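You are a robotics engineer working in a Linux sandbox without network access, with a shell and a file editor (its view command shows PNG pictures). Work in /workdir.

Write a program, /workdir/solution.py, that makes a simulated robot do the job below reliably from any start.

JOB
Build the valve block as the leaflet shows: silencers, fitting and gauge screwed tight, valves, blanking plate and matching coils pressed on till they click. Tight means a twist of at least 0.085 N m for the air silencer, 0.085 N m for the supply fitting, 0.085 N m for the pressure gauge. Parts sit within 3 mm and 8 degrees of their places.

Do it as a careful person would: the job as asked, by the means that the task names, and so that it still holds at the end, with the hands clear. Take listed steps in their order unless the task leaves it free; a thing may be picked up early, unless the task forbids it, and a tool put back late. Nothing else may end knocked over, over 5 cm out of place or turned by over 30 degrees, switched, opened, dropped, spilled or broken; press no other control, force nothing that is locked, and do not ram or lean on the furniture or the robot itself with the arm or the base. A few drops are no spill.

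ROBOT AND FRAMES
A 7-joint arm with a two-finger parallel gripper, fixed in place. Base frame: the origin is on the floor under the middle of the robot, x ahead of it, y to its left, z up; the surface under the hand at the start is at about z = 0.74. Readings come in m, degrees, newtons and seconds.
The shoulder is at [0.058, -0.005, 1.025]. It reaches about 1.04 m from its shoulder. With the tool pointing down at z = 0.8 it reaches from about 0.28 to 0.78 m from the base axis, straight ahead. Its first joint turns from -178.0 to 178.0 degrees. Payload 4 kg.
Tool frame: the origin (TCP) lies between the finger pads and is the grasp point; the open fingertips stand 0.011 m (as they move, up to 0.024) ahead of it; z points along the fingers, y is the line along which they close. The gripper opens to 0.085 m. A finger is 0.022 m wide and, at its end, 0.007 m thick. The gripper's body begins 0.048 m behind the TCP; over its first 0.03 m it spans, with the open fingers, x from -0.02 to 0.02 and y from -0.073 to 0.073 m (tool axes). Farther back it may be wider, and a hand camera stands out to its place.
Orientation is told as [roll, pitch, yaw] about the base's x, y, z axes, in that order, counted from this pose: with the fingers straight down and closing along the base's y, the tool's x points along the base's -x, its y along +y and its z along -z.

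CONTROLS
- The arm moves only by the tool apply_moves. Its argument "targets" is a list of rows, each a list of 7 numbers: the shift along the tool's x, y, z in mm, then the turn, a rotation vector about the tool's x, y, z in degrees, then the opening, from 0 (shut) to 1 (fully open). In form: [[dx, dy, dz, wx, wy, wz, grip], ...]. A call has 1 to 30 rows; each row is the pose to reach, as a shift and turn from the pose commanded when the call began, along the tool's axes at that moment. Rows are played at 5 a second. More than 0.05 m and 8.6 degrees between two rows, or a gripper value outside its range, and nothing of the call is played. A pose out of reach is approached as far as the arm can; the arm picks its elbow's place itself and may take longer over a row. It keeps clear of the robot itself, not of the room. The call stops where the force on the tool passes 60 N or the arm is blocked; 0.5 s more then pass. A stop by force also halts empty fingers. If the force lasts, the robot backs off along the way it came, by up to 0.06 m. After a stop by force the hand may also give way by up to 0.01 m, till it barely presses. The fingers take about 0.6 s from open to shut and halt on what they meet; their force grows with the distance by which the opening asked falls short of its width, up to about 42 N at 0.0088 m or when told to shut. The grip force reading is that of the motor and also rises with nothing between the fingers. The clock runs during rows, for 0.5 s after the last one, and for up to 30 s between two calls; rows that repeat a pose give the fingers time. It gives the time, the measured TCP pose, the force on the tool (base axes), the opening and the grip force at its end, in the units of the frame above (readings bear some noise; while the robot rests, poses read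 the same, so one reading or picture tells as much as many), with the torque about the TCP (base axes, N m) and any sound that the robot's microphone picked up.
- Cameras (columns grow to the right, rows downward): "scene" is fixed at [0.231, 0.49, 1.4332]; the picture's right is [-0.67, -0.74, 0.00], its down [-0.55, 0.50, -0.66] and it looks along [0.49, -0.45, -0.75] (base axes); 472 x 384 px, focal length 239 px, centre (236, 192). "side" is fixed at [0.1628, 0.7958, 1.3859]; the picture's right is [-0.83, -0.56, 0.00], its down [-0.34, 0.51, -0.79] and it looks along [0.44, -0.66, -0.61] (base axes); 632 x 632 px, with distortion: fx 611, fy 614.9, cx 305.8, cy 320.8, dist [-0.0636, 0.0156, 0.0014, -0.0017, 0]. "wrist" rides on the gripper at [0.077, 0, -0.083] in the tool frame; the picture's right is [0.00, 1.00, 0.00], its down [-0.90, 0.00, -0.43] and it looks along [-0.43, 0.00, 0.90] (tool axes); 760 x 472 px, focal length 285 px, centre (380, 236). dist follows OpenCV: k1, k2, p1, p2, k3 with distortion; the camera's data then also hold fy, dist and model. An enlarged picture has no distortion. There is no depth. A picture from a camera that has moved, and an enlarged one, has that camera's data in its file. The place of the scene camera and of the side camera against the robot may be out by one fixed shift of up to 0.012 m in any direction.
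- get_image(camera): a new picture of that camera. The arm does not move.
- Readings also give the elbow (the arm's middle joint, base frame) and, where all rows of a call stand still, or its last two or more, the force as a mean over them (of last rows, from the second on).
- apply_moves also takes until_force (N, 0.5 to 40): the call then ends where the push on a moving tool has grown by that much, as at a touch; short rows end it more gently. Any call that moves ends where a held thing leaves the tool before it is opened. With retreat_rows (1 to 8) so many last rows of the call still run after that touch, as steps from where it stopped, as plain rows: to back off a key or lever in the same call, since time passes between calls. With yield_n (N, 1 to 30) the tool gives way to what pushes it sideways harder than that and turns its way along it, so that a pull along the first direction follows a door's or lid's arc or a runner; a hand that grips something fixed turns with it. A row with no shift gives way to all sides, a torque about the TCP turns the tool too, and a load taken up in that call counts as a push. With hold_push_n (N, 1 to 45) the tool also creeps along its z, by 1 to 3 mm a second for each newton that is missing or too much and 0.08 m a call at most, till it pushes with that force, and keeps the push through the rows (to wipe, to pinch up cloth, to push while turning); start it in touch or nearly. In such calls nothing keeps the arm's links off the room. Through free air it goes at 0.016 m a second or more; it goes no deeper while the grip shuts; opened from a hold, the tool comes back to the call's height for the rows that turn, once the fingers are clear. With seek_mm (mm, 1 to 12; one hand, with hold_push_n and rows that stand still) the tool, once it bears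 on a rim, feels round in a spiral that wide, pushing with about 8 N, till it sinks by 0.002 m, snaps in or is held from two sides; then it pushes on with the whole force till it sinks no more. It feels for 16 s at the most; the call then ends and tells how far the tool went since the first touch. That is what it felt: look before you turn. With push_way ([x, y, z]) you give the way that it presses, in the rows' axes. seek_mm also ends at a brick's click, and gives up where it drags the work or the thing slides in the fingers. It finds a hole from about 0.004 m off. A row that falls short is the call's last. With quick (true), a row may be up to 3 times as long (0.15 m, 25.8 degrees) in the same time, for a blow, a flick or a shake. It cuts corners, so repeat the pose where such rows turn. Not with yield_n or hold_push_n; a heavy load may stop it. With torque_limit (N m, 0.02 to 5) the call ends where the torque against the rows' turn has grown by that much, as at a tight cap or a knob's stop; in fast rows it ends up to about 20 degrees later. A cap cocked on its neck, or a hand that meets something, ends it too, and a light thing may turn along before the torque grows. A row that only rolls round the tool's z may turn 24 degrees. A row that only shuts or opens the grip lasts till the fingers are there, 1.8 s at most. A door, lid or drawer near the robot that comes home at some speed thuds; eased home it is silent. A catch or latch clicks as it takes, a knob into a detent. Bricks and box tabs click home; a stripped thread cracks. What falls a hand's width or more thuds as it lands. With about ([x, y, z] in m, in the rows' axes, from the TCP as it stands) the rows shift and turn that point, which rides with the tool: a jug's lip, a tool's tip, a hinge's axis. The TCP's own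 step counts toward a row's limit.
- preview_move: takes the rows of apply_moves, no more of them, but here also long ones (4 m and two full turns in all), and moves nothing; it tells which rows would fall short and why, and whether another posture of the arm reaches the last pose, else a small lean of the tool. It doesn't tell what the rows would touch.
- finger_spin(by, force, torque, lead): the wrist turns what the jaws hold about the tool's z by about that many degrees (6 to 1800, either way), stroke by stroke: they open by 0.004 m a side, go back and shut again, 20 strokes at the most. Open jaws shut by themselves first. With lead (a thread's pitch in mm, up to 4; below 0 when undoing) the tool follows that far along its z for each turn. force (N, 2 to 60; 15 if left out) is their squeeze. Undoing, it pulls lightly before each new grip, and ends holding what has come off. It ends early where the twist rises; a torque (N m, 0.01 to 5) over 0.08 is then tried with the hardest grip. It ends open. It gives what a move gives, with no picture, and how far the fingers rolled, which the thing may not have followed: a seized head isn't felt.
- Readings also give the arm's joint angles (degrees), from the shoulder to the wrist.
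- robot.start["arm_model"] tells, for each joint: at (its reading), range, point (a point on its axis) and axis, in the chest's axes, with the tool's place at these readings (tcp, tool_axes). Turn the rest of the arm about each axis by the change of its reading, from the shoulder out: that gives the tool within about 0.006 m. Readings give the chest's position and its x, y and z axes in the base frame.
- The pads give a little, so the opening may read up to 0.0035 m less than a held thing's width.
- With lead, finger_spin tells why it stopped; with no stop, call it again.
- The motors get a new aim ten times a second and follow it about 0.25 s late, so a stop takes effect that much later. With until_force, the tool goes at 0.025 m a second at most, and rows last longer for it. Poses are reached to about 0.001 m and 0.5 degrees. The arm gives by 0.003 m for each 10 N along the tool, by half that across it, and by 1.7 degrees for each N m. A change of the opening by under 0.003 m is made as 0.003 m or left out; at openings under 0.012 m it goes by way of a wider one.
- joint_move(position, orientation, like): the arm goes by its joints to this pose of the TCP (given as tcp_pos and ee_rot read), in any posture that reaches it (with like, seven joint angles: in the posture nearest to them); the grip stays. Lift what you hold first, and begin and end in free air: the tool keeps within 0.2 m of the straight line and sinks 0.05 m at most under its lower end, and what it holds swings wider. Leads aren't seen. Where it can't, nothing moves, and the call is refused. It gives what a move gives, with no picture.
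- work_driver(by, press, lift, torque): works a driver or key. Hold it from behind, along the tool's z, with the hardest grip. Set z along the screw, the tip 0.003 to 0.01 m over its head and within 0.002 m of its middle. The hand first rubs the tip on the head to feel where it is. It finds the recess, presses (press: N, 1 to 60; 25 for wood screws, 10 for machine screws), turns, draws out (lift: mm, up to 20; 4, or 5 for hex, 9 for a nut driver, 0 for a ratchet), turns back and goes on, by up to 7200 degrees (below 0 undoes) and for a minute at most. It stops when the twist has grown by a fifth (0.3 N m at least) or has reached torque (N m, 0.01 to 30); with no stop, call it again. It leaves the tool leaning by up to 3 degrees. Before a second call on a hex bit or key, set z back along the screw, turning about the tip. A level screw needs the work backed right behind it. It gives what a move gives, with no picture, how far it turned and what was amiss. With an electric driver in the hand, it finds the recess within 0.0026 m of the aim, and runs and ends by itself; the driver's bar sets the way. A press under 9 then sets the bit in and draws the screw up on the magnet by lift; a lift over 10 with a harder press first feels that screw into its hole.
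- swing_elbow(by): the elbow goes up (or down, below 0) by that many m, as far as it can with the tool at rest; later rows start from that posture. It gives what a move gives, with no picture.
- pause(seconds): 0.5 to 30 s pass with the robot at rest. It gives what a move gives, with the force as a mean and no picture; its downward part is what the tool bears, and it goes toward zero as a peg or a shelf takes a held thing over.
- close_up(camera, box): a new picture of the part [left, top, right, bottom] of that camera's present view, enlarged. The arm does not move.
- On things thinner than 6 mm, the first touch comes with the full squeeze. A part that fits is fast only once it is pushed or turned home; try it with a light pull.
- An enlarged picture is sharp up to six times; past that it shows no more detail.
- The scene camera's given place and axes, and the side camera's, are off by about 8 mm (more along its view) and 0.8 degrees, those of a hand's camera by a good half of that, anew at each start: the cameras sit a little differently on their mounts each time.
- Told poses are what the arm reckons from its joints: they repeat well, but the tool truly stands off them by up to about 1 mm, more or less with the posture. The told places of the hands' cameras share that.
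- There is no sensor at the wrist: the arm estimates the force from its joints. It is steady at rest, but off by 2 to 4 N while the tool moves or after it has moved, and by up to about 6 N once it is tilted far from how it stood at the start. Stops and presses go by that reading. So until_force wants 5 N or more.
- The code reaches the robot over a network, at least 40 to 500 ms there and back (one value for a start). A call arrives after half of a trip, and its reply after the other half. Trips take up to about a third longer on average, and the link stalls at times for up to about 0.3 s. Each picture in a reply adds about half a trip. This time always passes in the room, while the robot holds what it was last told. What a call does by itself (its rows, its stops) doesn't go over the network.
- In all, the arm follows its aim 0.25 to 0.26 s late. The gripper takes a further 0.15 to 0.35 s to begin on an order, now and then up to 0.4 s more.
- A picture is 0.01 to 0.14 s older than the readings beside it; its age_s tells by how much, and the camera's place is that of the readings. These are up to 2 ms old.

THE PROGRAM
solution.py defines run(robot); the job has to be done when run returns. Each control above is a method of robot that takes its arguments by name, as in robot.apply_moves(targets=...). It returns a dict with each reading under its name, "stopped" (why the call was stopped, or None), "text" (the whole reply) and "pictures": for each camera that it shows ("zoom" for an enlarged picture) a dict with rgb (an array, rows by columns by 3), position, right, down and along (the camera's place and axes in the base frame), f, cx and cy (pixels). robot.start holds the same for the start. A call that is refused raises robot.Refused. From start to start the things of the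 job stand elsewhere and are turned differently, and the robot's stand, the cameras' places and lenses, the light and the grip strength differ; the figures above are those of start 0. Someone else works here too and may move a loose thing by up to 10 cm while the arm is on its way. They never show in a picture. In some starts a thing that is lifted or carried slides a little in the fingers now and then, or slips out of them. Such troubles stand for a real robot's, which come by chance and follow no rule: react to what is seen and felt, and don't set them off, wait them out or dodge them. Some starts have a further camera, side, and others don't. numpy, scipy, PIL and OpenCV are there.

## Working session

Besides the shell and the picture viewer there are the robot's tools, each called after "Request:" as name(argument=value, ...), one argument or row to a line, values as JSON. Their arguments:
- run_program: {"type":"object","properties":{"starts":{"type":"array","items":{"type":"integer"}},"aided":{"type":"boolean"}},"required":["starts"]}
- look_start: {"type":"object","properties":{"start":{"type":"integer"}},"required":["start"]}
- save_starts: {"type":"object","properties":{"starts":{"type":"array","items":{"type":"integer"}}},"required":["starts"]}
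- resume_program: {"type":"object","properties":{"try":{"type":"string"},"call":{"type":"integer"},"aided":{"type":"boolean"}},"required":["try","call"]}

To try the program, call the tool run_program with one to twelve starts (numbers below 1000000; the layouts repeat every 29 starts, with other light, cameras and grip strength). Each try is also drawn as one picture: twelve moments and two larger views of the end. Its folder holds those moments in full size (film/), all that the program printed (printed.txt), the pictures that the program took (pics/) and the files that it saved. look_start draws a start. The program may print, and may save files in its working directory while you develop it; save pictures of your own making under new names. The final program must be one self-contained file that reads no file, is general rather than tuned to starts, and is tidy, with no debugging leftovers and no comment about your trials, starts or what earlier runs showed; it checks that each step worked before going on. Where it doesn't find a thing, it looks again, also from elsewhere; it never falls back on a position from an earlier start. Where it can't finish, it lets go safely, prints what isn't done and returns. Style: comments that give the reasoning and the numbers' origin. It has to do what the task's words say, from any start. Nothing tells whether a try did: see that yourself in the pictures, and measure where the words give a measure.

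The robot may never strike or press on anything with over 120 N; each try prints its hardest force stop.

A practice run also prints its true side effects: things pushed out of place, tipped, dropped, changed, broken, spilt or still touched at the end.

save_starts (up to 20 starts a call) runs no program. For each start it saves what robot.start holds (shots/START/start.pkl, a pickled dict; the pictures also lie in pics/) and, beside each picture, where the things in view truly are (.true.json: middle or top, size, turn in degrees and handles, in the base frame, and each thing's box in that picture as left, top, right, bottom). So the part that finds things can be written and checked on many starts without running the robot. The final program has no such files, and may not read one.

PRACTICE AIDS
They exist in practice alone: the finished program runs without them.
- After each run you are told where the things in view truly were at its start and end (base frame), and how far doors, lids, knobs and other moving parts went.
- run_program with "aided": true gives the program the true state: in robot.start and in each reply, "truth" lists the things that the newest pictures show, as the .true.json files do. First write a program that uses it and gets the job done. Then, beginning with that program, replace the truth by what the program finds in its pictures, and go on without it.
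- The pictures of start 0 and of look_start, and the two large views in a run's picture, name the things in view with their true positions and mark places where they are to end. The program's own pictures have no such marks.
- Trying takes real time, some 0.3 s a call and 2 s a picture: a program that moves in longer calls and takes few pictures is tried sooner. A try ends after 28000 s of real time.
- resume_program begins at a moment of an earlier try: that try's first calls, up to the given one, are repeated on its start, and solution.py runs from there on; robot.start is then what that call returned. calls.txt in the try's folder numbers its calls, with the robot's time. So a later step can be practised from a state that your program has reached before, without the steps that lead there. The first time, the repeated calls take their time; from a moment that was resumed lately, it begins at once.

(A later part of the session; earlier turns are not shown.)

```bash
cd /workdir && wc -l src/*.py && ls runs | tail -30
```

```text
   354 src/10_geometry.py
   254 src/20_arm.py
   210 src/30_camera.py
   149 src/40_fit.py
   256 src/50_find.py
   191 src/60_scene.py
   297 src/70_plan.py
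   250 src/80_hands.py
   158 src/90_job.py
  2119 total
013_start0
013_start1
013_start10
013_start14
013_start2
013_start26
013_start3
013_start5
014_start1
014_start11
014_start12
014_start13
014_start15
014_start2
014_start3
014_start4
014_start6
014_start7
014_start8
014_start9
015_start1
015_start11
015_start12
015_start2
015_start3
015_start4
015_start6
015_start7
015_start8
015_start9
```

```bash
cd /workdir && cat src/10_geometry.py src/20_arm.py
```

```text
import contextlib
import itertools
import math

import cv2
import numpy as np
from scipy.spatial import ConvexHull

MM = 0.001
DEG = math.pi / 180
X, Y, Z = np.eye(3)
BENCH_Z = 0.74          # the work surface, from the task


class Trouble(Exception):
    """A step did not work; the caller looks again and retries."""


class Refusal(Trouble):
    """The robot refused a call; nothing has moved."""


# A picture that shows nothing of use can also break the sums; that too calls for another look.
FAULTS = (Trouble, ValueError, IndexError, cv2.error)


# ---------------------------------------------------------------- poses

def turn(axis, angle):
    """Rotation matrix about a unit axis."""
    return cv2.Rodrigues(np.asarray(axis, float) * angle)[0]


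def rotvec(R):
    return cv2.Rodrigues(np.ascontiguousarray(R))[0].ravel()


def pose(R=None, p=(0, 0, 0)):
    T = np.eye(4)
    if R is not None:
        T[:3, :3] = R
    T[:3, 3] = p
    return T


def flat_pose(x, y, z, yaw):
    return pose(turn(Z, yaw), (x, y, z))


def inverse(T):
    return pose(T[:3, :3].T, -T[:3, :3].T @ T[:3, 3])


def carry(T, points):
    return np.asarray(points) @ T[:3, :3].T + T[:3, 3]


def shifted(T, by):
    return pose(T[:3, :3], T[:3, 3] + by)


def unit(v):
    return v / (np.linalg.norm(v, axis=-1, keepdims=True) + 1e-12)


def angle_between(a, b):
    return math.acos(np.clip(unit(a) @ unit(b), -1, 1))


def nearest_rotation(M):
    u, _, v = np.linalg.svd(M)
    return u @ v


def gap(A, B):
    """Distance and angle between two poses."""
    return np.linalg.norm(A[:3, 3] - B[:3, 3]), np.linalg.norm(rotvec(A[:3, :3].T @ B[:3, :3]))


def same_roll(T, like):
    """T, turned about its own z to be as near to `like` as it can."""
    M = T[:3, :3].T @ like[:3, :3]
    return T @ flat_pose(0, 0, 0, math.atan2(M[1, 0] - M[0, 1], M[0, 0] + M[1, 1]))


def blend(A, B, s):
    R = A[:3, :3] @ turn(rotvec(A[:3, :3].T @ B[:3, :3]), s)
    return pose(R, A[:3, 3] * (1 - s) + B[:3, 3] * s)


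# ---------------------------------------------------------------- shapes

class Solid:
    """A convex piece of one paint, given by its corners in mm."""

    def __init__(self, paint, corners, rounding=0.0):
        self.paint, self.rounding = paint, rounding * MM
        self.hull = ConvexHull(np.asarray(corners, float) * MM)
        self.corners = self.hull.points[self.hull.vertices]
        self.planes = self.hull.equations[np.unique(self.hull.equations.round(5), axis=0, return_index=True)[1]]

    def distance(self, points):
        """Signed distance; it errs on the short side near edges."""
        return (points @ self.planes[:, :3].T + self.planes[:, 3]).max(1)

    def edges(self, step):
        """Points along the edges: rows of place, tangent and the normals of the two faces."""
        rows, normals = [], self.hull.equations[:, :3]
        for i, (face, others) in enumerate(zip(self.hull.simplices, self.hull.neighbors)):
            for k, j in enumerate(others):
                if j > i and normals[i] @ normals[j] < 0.9999:
                    a, b = self.hull.points[np.delete(face, k)]
                    n = max(1, round(np.linalg.norm(b - a) / step))
                    rows += [np.r_[a + (b - a) * (m + 0.5) / n, unit(b - a), normals[i], normals[j]] for m in range(n)]
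        return np.array(rows)

    def skin(self, step):
        """Points spread over the surface, corners included."""
        points = []
        for a, b, c in self.hull.points[self.hull.simplices]:
            n = math.ceil(2 * max(np.linalg.norm([b - a, c - a, c - b], axis=1)) / step)
            u, v = np.array([(i, j) for i in range(n + 1) for j in range(n + 1 - i)]).T / n
            points.append(a + np.outer(u, b - a) + np.outer(v, c - a))
        points = np.vstack(points)
        return np.vstack([self.corners, points[np.unique(np.round(points / step), axis=0, return_index=True)[1]]])

    def hides(self, eye, points):
        """Which points have this solid between them and the eye."""
        at_eye = self.planes[:, :3] @ eye + self.planes[:, 3]
        at_point = points @ self.planes[:, :3].T + self.planes[:, 3]
        cut = at_eye / (at_eye - at_point + 1e-12)
        enter = np.where(at_eye > at_point, cut, 0).max(1)
        leave = np.where(at_eye > at_point, 1, cut).min(1)
        return np.maximum(enter, 0) < np.minimum(leave, 1)


def box(paint, xs, ys, zs, rounding=0.0):
    return Solid(paint, list(itertools.product(xs, ys, zs)), rounding)


def lathe(paint, profile, y=0.0, sides=24):
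    """A turned piece from (z, radius) pairs; with six sides, a hexagon with flats toward +-y."""
    angles = np.arange(sides) * 2 * math.pi / sides
    return Solid(paint, [(r * math.cos(a), y + r * math.sin(a), z) for z, r in profile for a in angles])


def hexagon(paint, flats, z0, z1):
    return lathe(paint, [(z0, flats / 3 ** 0.5), (z1, flats / 3 ** 0.5)], sides=6)


class Shape:
    """A rigid thing: convex solids, and holes (x, y, z, radius in mm) that open upward."""

    def __init__(self, solids, holes=(), step=1.2 * MM):
        self.solids = solids
        self.holes = np.array(holes, float).reshape(-1, 4) * MM
        self.corners = np.vstack([s.corners for s in solids])
        self.middle = (self.corners.min(0) + self.corners.max(0)) / 2
        self.radius = np.linalg.norm(self.corners - self.middle, axis=1).max()
        rows = [s.edges(step) for s in solids]
        angles = np.arange(20) * math.pi / 10
        ring = np.c_[np.cos(angles), np.sin(angles), 0 * angles]
        for hole in self.holes:
            rows.append(np.hstack([hole[:3] + hole[3] * ring, np.cross(Z, ring), np.tile(Z, (len(ring), 2))]))
        self.owner = np.concatenate([np.full(len(r), i) for i, r in enumerate(rows)])
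        self.edges = np.vstack(rows)
        self.is_rim = self.owner >= len(solids)
        self.rounding = np.array([s.rounding for s in solids] + [0] * len(self.holes))[self.owner, None]
        self.skin = np.vstack([s.skin(4 * step) for s in solids])

    def distance(self, points):
        return np.min([s.distance(points) for s in self.solids], axis=0)


# Sizes in mm, measured on enlarged wrist pictures.  A part's origin is the middle of its lower
# end (thread tip, peg tips) and its z is up when it is fitted.  Threads and pegs are 8 mm long.
SHANK = 8 * MM


def thread(paint):
    return lathe(paint, [(0, 4.7), (1.5, 6.0), (8, 6.0)])


def pegs():
    return [lathe("gold", [(0, 3.3), (1.5, 4.5), (8, 4.5)], y) for y in (-20, 20)]


def valve_shape(colour):
    stem = lathe("chrome", [(38, 4.5), (64, 4.5), (65, 3.5)], 22)
    return Shape([box(colour, (-10, 10), (-38, 38), (8, 38), 1.2), stem] + pegs())


def coil_shape(colour):
    return Shape([lathe(colour, [(0, 12.5), (24, 12.5)]), lathe("plain", [(24, 9), (26, 9)])], [(0, 0, 26, 4.85)])


SHAPES = {
    "silencer": Shape([hexagon("gold", 17, 8, 20), lathe("gold", [(20, 8), (40, 7), (42, 5)]), thread("gold")]),
    "fitting": Shape([hexagon("chrome", 18, 8, 24), lathe("chrome", [(24, 8.2), (32, 8.2)]),
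                      lathe("black", [(32, 7.7), (36, 7.7)]), thread("chrome")]),
    "gauge": Shape([lathe("black", [(30, 17), (33, 20), (51, 20), (52, 19)], sides=32),
                    lathe("plain", [(52, 18), (52.2, 18)]), lathe("gold", [(8, 7.5), (30, 7.5)]), thread("gold")]),
    "plate": Shape([box("black", (-10, 10), (-38, 38), (8, 24), 1.2)] + pegs()),
    # The manifold's x runs from the silencers to the blanking plate, its y to the rear.
    "manifold": Shape([box("grey", (-130, 130), (-45, 45), (0, 32))],
                      [(x, y, 32, 6.5) for x, y in ((-110, -26), (-110, 26), (-60, -26), (-60, 24))]
                      + [(x, y, 32, 4.75) for x in (-13, 27, 67, 107) for y in (-20, 20)], 4 * MM),
    "fitting holder": Shape([box("white", (-52, 52), (-52, 52), (0, 15))],
                            [(x, y, 15, 7.15) for x in (-30, 30) for y in (-30, 30)], 4 * MM),
    "valve holder": Shape([box("white", (-92, 92), (-40, 40), (0, 15))],
                          [(x, y, 15, 5.4) for x in (-69, -23, 23, 69) for y in (-20, 20)], 4 * MM),
    "bench": Shape([box("beige", (-555, 555), (-250, 250), (-1, 0))], step=15 * MM),
    # The leaflet leans back from its foot (y = 0); the wedge takes in its stand.
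    "leaflet": Shape([Solid("white", [(x, y, z) for x in (-210, 210)
                                      for y, z in ((0, 0), (186, 265), (193, 265), (193, 0))])], step=8 * MM),
}
BLOCKS = ("manifold", "fitting holder", "valve holder")
PAINT = {"blue": "blue", "red": "red", "yellow": "gold"}       # yellow and brass look alike in shade
for _colour, _paint in PAINT.items():
    SHAPES[_colour + " valve"] = valve_shape(_paint)
    SHAPES[_colour + " coil"] = coil_shape(_paint)
THREADED = ("silencer", "fitting", "gauge")


def family(name):
    """The sort of a part, without its colour or number."""
    return World.kind(name).split()[-1]


# ---------------------------------------------------------------- the hand

OPEN = 85 * MM


def fingertip(width):
    """How far the fingertips stand ahead of the TCP.

    The fingers swing on 57.5 mm links; this gives the task's 11 mm when open and 24 mm when shut.
    """
    return (11 - 44 + math.sqrt(57.5 ** 2 - (width / MM / 2 - 5.7) ** 2)) * MM


def link(a, b, radius, half_width, side):
    """A bar of a finger's linkage between the (y, z) joints a and b."""
    return Solid("black", [(x, side * (y + radius * math.cos(t)), z + radius * math.sin(t))
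                           for x in (-half_width, half_width) for y, z in (a, b) for t in np.arange(8) * math.pi / 4])


class Hand:
    """The gripper at one opening, in the tool frame (outline measured on side pictures, mm).

    For collisions it is a cloud of balls, whose radii hold the room to be kept round each piece.
    """
    cache = {}

    @classmethod
    def at(cls, width):
        key = int(round(np.clip(width, 0, OPEN) / MM))
        if key not in cls.cache:
            cls.cache[key] = cls(key)
        return cls.cache[key]

    def __init__(self, width):
        y, tip = width / 2, fingertip(width * MM) / MM
        knee = (y + 25.5, tip - 49)
        crank = (62 + 4 * math.sin(width / 85 * math.pi), -64 - 24 * width / 85)
        self.pads, self.links = [], []
        for side in (-1, 1):
            self.pads += [box("black", (-11, 11), (side * y, side * (y + 7)), (tip - 37.5, tip)),
                          box("black", (-8, 8), (side * (y + 7), side * (y + 13.5)), (tip - 37.5, tip - 6.5))]
            self.links += [link((y + 7.5, tip - 44.5), knee, 6.5, 13.5, side), link(knee, crank, 7, 14, side),
                           link((y + 7.5, tip - 44.5), (13, -77.5), 6, 19.5, side)]
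        self.links.append(box("black", (-19, 19), (-20, 20), (-100, -49)))
        camera = Solid("black", [(x, y, z) for y in (-14, 14) for x, z in ((85, -84), (98, -107), (78, -116), (65, -94))])
        bulk = [camera, box("black", (-53, -30), (-20, 20), (-122, -84)), box("white", (35, 77), (-47, 47), (-167, -138))]
        clouds = [(np.vstack([s.skin(8 * MM) for s in self.pads] + [s.edges(2.5 * MM)[:, :3] for s in self.pads]), 0),
                  (np.vstack([s.skin(8 * MM) for s in self.links]), 2 * MM),
                  (np.vstack([s.skin(14 * MM) for s in bulk]), 5 * MM),
                  (np.outer(np.arange(-115, -300, -18), Z) * MM, 47 * MM)]
        self.points = np.vstack([c for c, _ in clouds])
        self.radii = np.concatenate([np.full(len(c), r) for c, r in clouds])


# ---------------------------------------------------------------- the world

class World:
    """What is known to stand on the bench: name -> pose, with the shape that goes by the name."""

    def __init__(self):
        self.poses = {}
        self.fitted = []        # the parts that are fast on the manifold
        self.bench = None       # pose of the middle of the bench top, x along it, y to the rear
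        self.fences = []        # (solid, pose) of things beyond the bench

    @staticmethod
    def kind(name):
        return name.rstrip(" 12")

    def shape(self, name):
        return SHAPES[self.kind(name)]

    def middle(self, name):
        return carry(self.poses[name], self.shape(name).middle)

    def move_block(self, name, T):
        """Give a thing a new pose; the manifold and what is fitted to it move as one."""
        change, assembly = T @ inverse(self.poses[name]), ["manifold"] + self.fitted
        for other in assembly if name in assembly else [name]:
            self.poses[other] = change @ self.poses[other]

    def on_bench(self, points, border=0.0):
        local = carry(inverse(self.bench), points)
        return (np.abs(local[..., :2]) < SHAPES["bench"].corners.max(0)[:2] - border).all(-1)

    def ground(self, points):
        """The height above the bench of the block that lies under each point, if any."""
        height = np.zeros(points.shape[:-1])
        for block in BLOCKS:
            size = SHAPES[block].corners.max(0)
            height[(np.abs(carry(inverse(self.poses[block]), points)[..., :2]) < size[:2]).all(-1)] = size[2]
        return height

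    def room(self, points, radii=0.0, ignore=(), enough=0.03, floor=True):
        """The smallest gap between a cloud of balls and anything known, up to `enough`."""
        radii = np.broadcast_to(radii, len(points))
        least = min(enough, (points[:, 2] - radii).min() - BENCH_Z) if floor else enough
        for name, T in self.poses.items():
            if name not in ignore:
                shape = self.shape(name)
                off = points - carry(T, shape.middle)
                near = np.einsum("ij,ij->i", off, off) < (shape.radius + radii + max(least, 0)) ** 2
                if near.any():
                    least = min(least, (shape.distance(carry(inverse(T), points[near])) - radii[near]).min())
        for solid, T in self.fences:
            least = min(least, (solid.distance(carry(inverse(T), points)) - radii).min())
        return least

    def hand_room(self, T, width, ignore=(), enough=0.03, floor=True):
        hand = Hand.at(width)
        return self.room(carry(T, hand.points), hand.radii, ignore, enough, floor)

    def hidden(self, eye, points, ignore=()):
        """Which points cannot be seen from the eye."""
        hidden = np.zeros(len(points), bool)
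        centre = points.mean(0)
        spread = np.linalg.norm(points - centre, axis=1).max()
        for name, T in self.poses.items():
            shape = self.shape(name)
            off_line = np.linalg.norm(np.cross(unit(centre - eye), carry(T, shape.middle) - eye))
            if name not in ignore and off_line < shape.radius + spread:
                back = inverse(T)
                for solid in shape.solids:
                    hidden |= solid.hides(carry(back, eye), carry(back, points))
        return hidden


# ---------------------------------------------------------------- the arm

TOOL_DOWN = np.diag([-1.0, 1.0, -1.0])      # the tool's axes at roll = pitch = yaw = 0
MAST = np.array([-0.06, 0.165])             # the post on the robot's own stand, as the wrist pictures show it


def from_rpy(rpy):
    roll, pitch, yaw = np.radians(rpy)
    return turn(Z, yaw) @ turn(Y, pitch) @ turn(X, roll) @ TOOL_DOWN


def to_rpy(R):
    M = R @ TOOL_DOWN.T
    return [math.degrees(a) for a in (math.atan2(M[2, 1], M[2, 2]), -math.asin(np.clip(M[2, 0], -1, 1)),
                                      math.atan2(M[1, 0], M[0, 0]))]


class Kinematics:
    """Forward and inverse kinematics from the robot's own arm model."""

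    MARGIN = 7 * DEG        # kept from each joint's end, so that straight moves from a posture stay possible

    def __init__(self, start):
        model = start["arm_model"]
        chest = pose(np.array(start["chest axes"]).T, start["chest position"])
        self.q0 = np.radians(model["at"])
        self.low, self.high = (np.radians(model["range"]) + [self.MARGIN, -self.MARGIN]).T
        self.low[3] -= 5 * DEG      # the farthest holes need the elbow almost straight
        self.points = carry(chest, model["point"])
        self.axes = unit(np.array(model["axis"]) @ chest[:3, :3].T)
        self.tool = chest @ pose(nearest_rotation(np.array(model["tool_axes"]).T), model["tcp"])
        upright, joints, _ = self.forward(np.zeros(7))
        self.shoulder = np.r_[joints[0, :2], joints[1, 2]]
        self.upper, self.fore, self.hand = np.diff([joints[1, 2], joints[3, 2], joints[5, 2], upright[2, 3]])
        self.upright = upright[:3, :3]

    def forward(self, q):
        """The tool's pose, and a point and the axis of each joint."""
        R, shift, points, axes = np.eye(3), np.zeros(3), np.empty((7, 3)), np.empty((7, 3))
        for i in range(7):
            points[i], axes[i] = R @ self.points[i] + shift, R @ self.axes[i]
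            R = R @ turn(self.axes[i], q[i] - self.q0[i])
            shift = points[i] - R @ self.points[i]
        return pose(R, shift) @ self.tool, points, axes

    def follow(self, T, q):
        """The posture for T that is reached from q by small steps, or None."""
        for _ in range(25):
            now, points, axes = self.forward(q)
            error = np.r_[T[:3, 3] - now[:3, 3], 0.3 * rotvec(T[:3, :3] @ now[:3, :3].T)]
            if np.abs(error).max() < 0.2 * MM:
                return q
            J = np.vstack([np.cross(axes, now[:3, 3] - points).T, 0.3 * axes.T])
            step = J.T @ np.linalg.solve(J @ J.T + 1e-4 * np.eye(6), error)
            q = np.clip(q + step * min(1, 0.4 / np.abs(step).max()), self.low, self.high)
        return None

    def reach(self, T, q):
        """(pose, posture) for T near q, or None; at the ends of the arm's reach the tool leans a little."""
        axis = unit(np.cross(T[:3, 3] - self.shoulder, Z))
        for lean in (0, 1.5, 3, -3, 5, 8, -8, 13, 20):
            leaning = pose(turn(axis, lean * DEG) @ T[:3, :3], T[:3, 3])
            found = self.follow(leaning, q)
            if found is not None:
                return leaning, found
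        return None

    def postures(self, T, near):
        """Rough postures for T with their costs, best first.

        The arm is treated as ball joint, hinge, ball joint (true to about 1 cm), and the elbow is
        swung round the line from shoulder to wrist.  Elbow-up postures with a bent wrist, far from
        the joints' ends and near the posture `near`, cost least.
        """
        reach = T[:3, 3] - self.hand * T[:3, 2] - self.shoulder
        d = np.linalg.norm(reach)
        cos_bend = (d * d - self.upper ** 2 - self.fore ** 2) / (2 * self.upper * self.fore)
        if not math.cos(self.high[3]) < cos_bend < math.cos(self.low[3]):
            return []
        bend, along = math.acos(cos_bend), reach / d
        rise = math.atan2(self.fore * math.sin(bend), self.upper + self.fore * cos_bend)
        up, heading, found = unit(Z - along * along[2]), math.atan2(reach[1], reach[0]), []
        for swing in np.arange(-60, 61, 15) * DEG:
            upper = along * math.cos(rise) + turn(along, swing) @ up * math.sin(rise)
            q1, q2 = math.atan2(upper[1], upper[0]), math.acos(upper[2])
            if math.cos(q1 - heading) < 0:
                q1, q2 = q1 - math.copysign(math.pi, q1), -q2
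            elbow, post = self.upper * upper[:2], MAST - self.shoulder[:2]
            if np.linalg.norm(post - elbow * np.clip(post @ elbow / (elbow @ elbow + 1e-9), 0, 1)) < 0.15:
                continue
            R = turn(Z, q1) @ turn(Y, q2)
            fore = R.T @ (reach - self.upper * upper)
            q3 = math.atan2(-fore[1], fore[0])
            W = (R @ turn(Z, -q3) @ turn(Y, bend)).T @ T[:3, :3] @ self.upright.T
            for s in (1, -1):
                q = np.array([q1, q2, q3, bend, -math.atan2(s * W[1, 2], s * W[0, 2]),
                              s * math.acos(np.clip(W[2, 2], -1, 1)), -math.atan2(s * W[2, 1], -s * W[2, 0])])
                slack = np.minimum(q - self.low, self.high - q)
                if slack.min() > 0:
                    cost = (swing ** 2 + 0.12 * np.abs(q - near).sum() + 4 * np.maximum(0, 0.3 - slack).sum()
                            + 4 * max(0, 0.4 - abs(q[5])) + 0.15 * q[4] ** 2)
                    found.append((cost, q))
        return sorted(found, key=lambda f: f[0])


class Arm:
    """Moves the robot and keeps track of the commanded pose and of what the hand holds."""

    def __init__(self, robot, world):
        self.robot, self.world = robot, world
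        self.kin = Kinematics(robot.start)
        self.opening = OPEN         # as commanded
        self.held = None            # name of the part in the fingers
        self.hold = None            # its pose in the tool frame
        self.held_width = 0.0
        self.clicked = False        # whether a click was heard since the last grip
        self.refused = []           # postures that the robot would not go to
        self.read(robot.start)
        self.T = self.measured

    def read(self, reply):
        self.reply = reply
        self.measured = pose(from_rpy(reply["ee_rot"]), reply["tcp_pos"])
        self.q = np.radians(reply["joint angles"])
        self.width = reply["gripper_width"]
        self.force = np.array(reply["force"])

    def ask(self, control, **arguments):
        """One call of the robot.  Any reply may tell of a click."""
        try:
            reply = getattr(self.robot, control)(**arguments)
        except self.robot.Refused as refusal:
            log("REFUSED", control, {k: np.round(v, 2).tolist() for k, v in arguments.items() if k in ("position", "like")}, refusal)  # DEV
            raise Refusal(f"{control} was refused: {refusal}") from None
        TRUTH[0] = reply.get("truth")  # DEV
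        self.clicked |= any(line.startswith("heard") and ("snap" in line or "click" in line) for line in reply["text"].split("\n"))
        return reply

    def call(self, control, goal=None, **arguments):
        """A call that moves the arm.  Tells whether it got to `goal`; after a stop it stays where it is."""
        reply = self.ask(control, **arguments)
        self.read(reply)
        cut_short = goal is None or reply["stopped"] or "out of reach" in reply["text"]
        self.T = self.measured if cut_short else goal
        log_call(control, arguments, reply, goal)  # DEV
        if self.held and self.width < self.held_width - 8 * MM:
            name, self.held = self.held, None
            self.world.poses[name] = flat_pose(*self.measured[:2, 3], BENCH_Z, 0)       # where to start looking
            raise Trouble(f"the {name} slipped out of the fingers")
        return not cut_short and gap(goal, self.measured)[0] < 5 * MM

    def swing(self, T, q):
        """Go by the joints to the pose T in the posture q."""
        return self.call("joint_move", T, position=T[:3, 3].tolist(), orientation=to_rpy(T[:3, :3]), like=np.degrees(q).tolist())

    def relax(self):
        """Stop pushing: a steady push leaves the commanded pose centimetres ahead of the tool."""
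        self.swing(self.measured, self.q)

    def line(self, T=None, opening=None, speed=0.12, rest=0, **options):
        """Move straight to T; `rest` rows stand still at the end.  Tells whether it got there."""
        T = self.T if T is None else T
        self.opening = self.opening if opening is None else min(opening, OPEN)
        move = inverse(self.T) @ T
        move = np.r_[move[:3, 3] / MM, rotvec(move[:3, :3]) / DEG]
        rows = math.ceil(max(np.linalg.norm(move[:3]) * MM / (0.2 * speed), np.linalg.norm(move[3:]) / 7, 1))
        if rows + rest > 30:
            return (self.line(blend(self.T, T, 0.5), speed=speed, **options)
                    and self.line(T, speed=speed, rest=rest, **options))
        targets = [[*(move * min(1, k / rows)).tolist(), self.opening / OPEN] for k in range(1, rows + rest + 1)]
        return self.call("apply_moves", T, targets=targets, **options)

    def grip(self, opening):
        self.line(opening=opening, rest=3)

    # -- planning

    def room(self, q, ignore=(), enough=0.03):
        """The gap between the world and the hand, the forearm and the held part in posture q."""
        T, joints, _ = self.kin.forward(q)
        hand = Hand.at(self.width)
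        points = [carry(T, hand.points), np.linspace(joints[3], joints[5], 8)]
        radii = [hand.radii, np.full(8, 55 * MM)]
        if self.held:
            points.append(carry(T @ self.hold, self.world.shape(self.held).skin))
            radii.append(np.zeros(len(points[-1])))
        return self.world.room(np.vstack(points), np.concatenate(radii), ignore, enough)

    def posture(self, T, then=(), near=None):
        """(cost, joints) for T, from which the poses `then` can be reached in a straight line."""
        for cost, rough in self.kin.postures(T, self.q if near is None else near)[:4]:
            q = later = self.kin.follow(T, rough)
            for pose_after in then:
                later = None if later is None else self.kin.follow(pose_after, later)
            if later is not None and all(np.abs(q - other).max() > 10 * DEG for other in self.refused):
                joints = self.kin.forward(q)[1]
                if self.world.room(np.linspace(joints[3], joints[5], 8), 55 * MM) > 0.01:
                    return cost, q
        return None

    def route(self, goal, pull, lift, room):
        """Postures from here to `goal` with `room` round the joint-space lines between them, or None.

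        The tool keeps near a straight line, drawn toward the robot by `pull` and raised by `lift`.
        """
        a, b = (self.kin.forward(q)[0][:3, 3] for q in (self.q, goal))
        count = math.ceil(max(np.abs(goal - self.q).max() / (50 * DEG), np.linalg.norm(b - a) / 0.2, 2 if pull else 1))
        way = [self.q]
        for k in range(count + 1):
            s = k / count
            q, p = self.q * (1 - s) + goal * s, a * (1 - s) + b * s
            p = p + Z * max(0, min(a[2], b[2]) + lift - p[2])
            if 0 < k < count:
                p = p - unit(p * [1, 1, 0]) * min(pull, max(0, np.hypot(*p[:2]) - 0.45))
            T = self.kin.forward(q)[0]
            if 0 < k < count or p[2] > T[2, 3] + 0.01:
                tries = (self.kin.follow(pose(T[:3, :3], p - unit(p * [1, 1, 0]) * back), q) for back in (0, 0.04, 0.1))
                way.append(next((found for found in tries if found is not None), q))
        way.append(goal)
        # Near an end that has less room itself, less will do.
        ends = [(min(0.7 * least, least) - MM, end) for least, end in ((self.room(self.q), a), (self.room(goal), b))]
        for q0, q1 in zip(way, way[1:]):
            for s in np.linspace(0, 1, 2 + int(np.abs(q1 - q0) @ [30, 30, 20, 20, 10, 10, 4]))[1:]:
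                q = q0 + (q1 - q0) * s
                p = self.kin.forward(q)[0][:3, 3]
                if self.room(q) < min(room, *(least + 10 * room * np.linalg.norm(p - end) for least, end in ends)):
                    return None
        return way[1:]

    def travel(self, T, q):
        """Go to the pose T in the posture q through free air.

        Low ways come first, so that a part that slips falls a short way and onto the bench.
        """
        detours = ((0, 0), (0, 0.03), (0, 0.06), (0, 0.1), (0.1, 0.05), (0.1, 0.12), (0, 0.16), (0.2, 0.1), (0.2, 0.2),
                   (0.1, 0.3), (0.3, 0.3))
        refusals = 0
        for room, (pull, lift) in itertools.product((0.02, 0.008), detours) if self.room(q) > -MM else ():
            way = self.route(q, pull, lift, room)
            try:
                for step in way or ():
                    if not self.swing(T if step is q else self.kin.forward(step)[0], step):
                        raise Trouble("the arm was stopped on its way")
            except Refusal:
                refusals += step is q
                if refusals == 3:       # it is the posture itself that the robot won't take, not the way to it
                    self.refused.append(q)
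                    raise
                continue
            if way:
                return
        raise Trouble("there is no free way for the arm")
```

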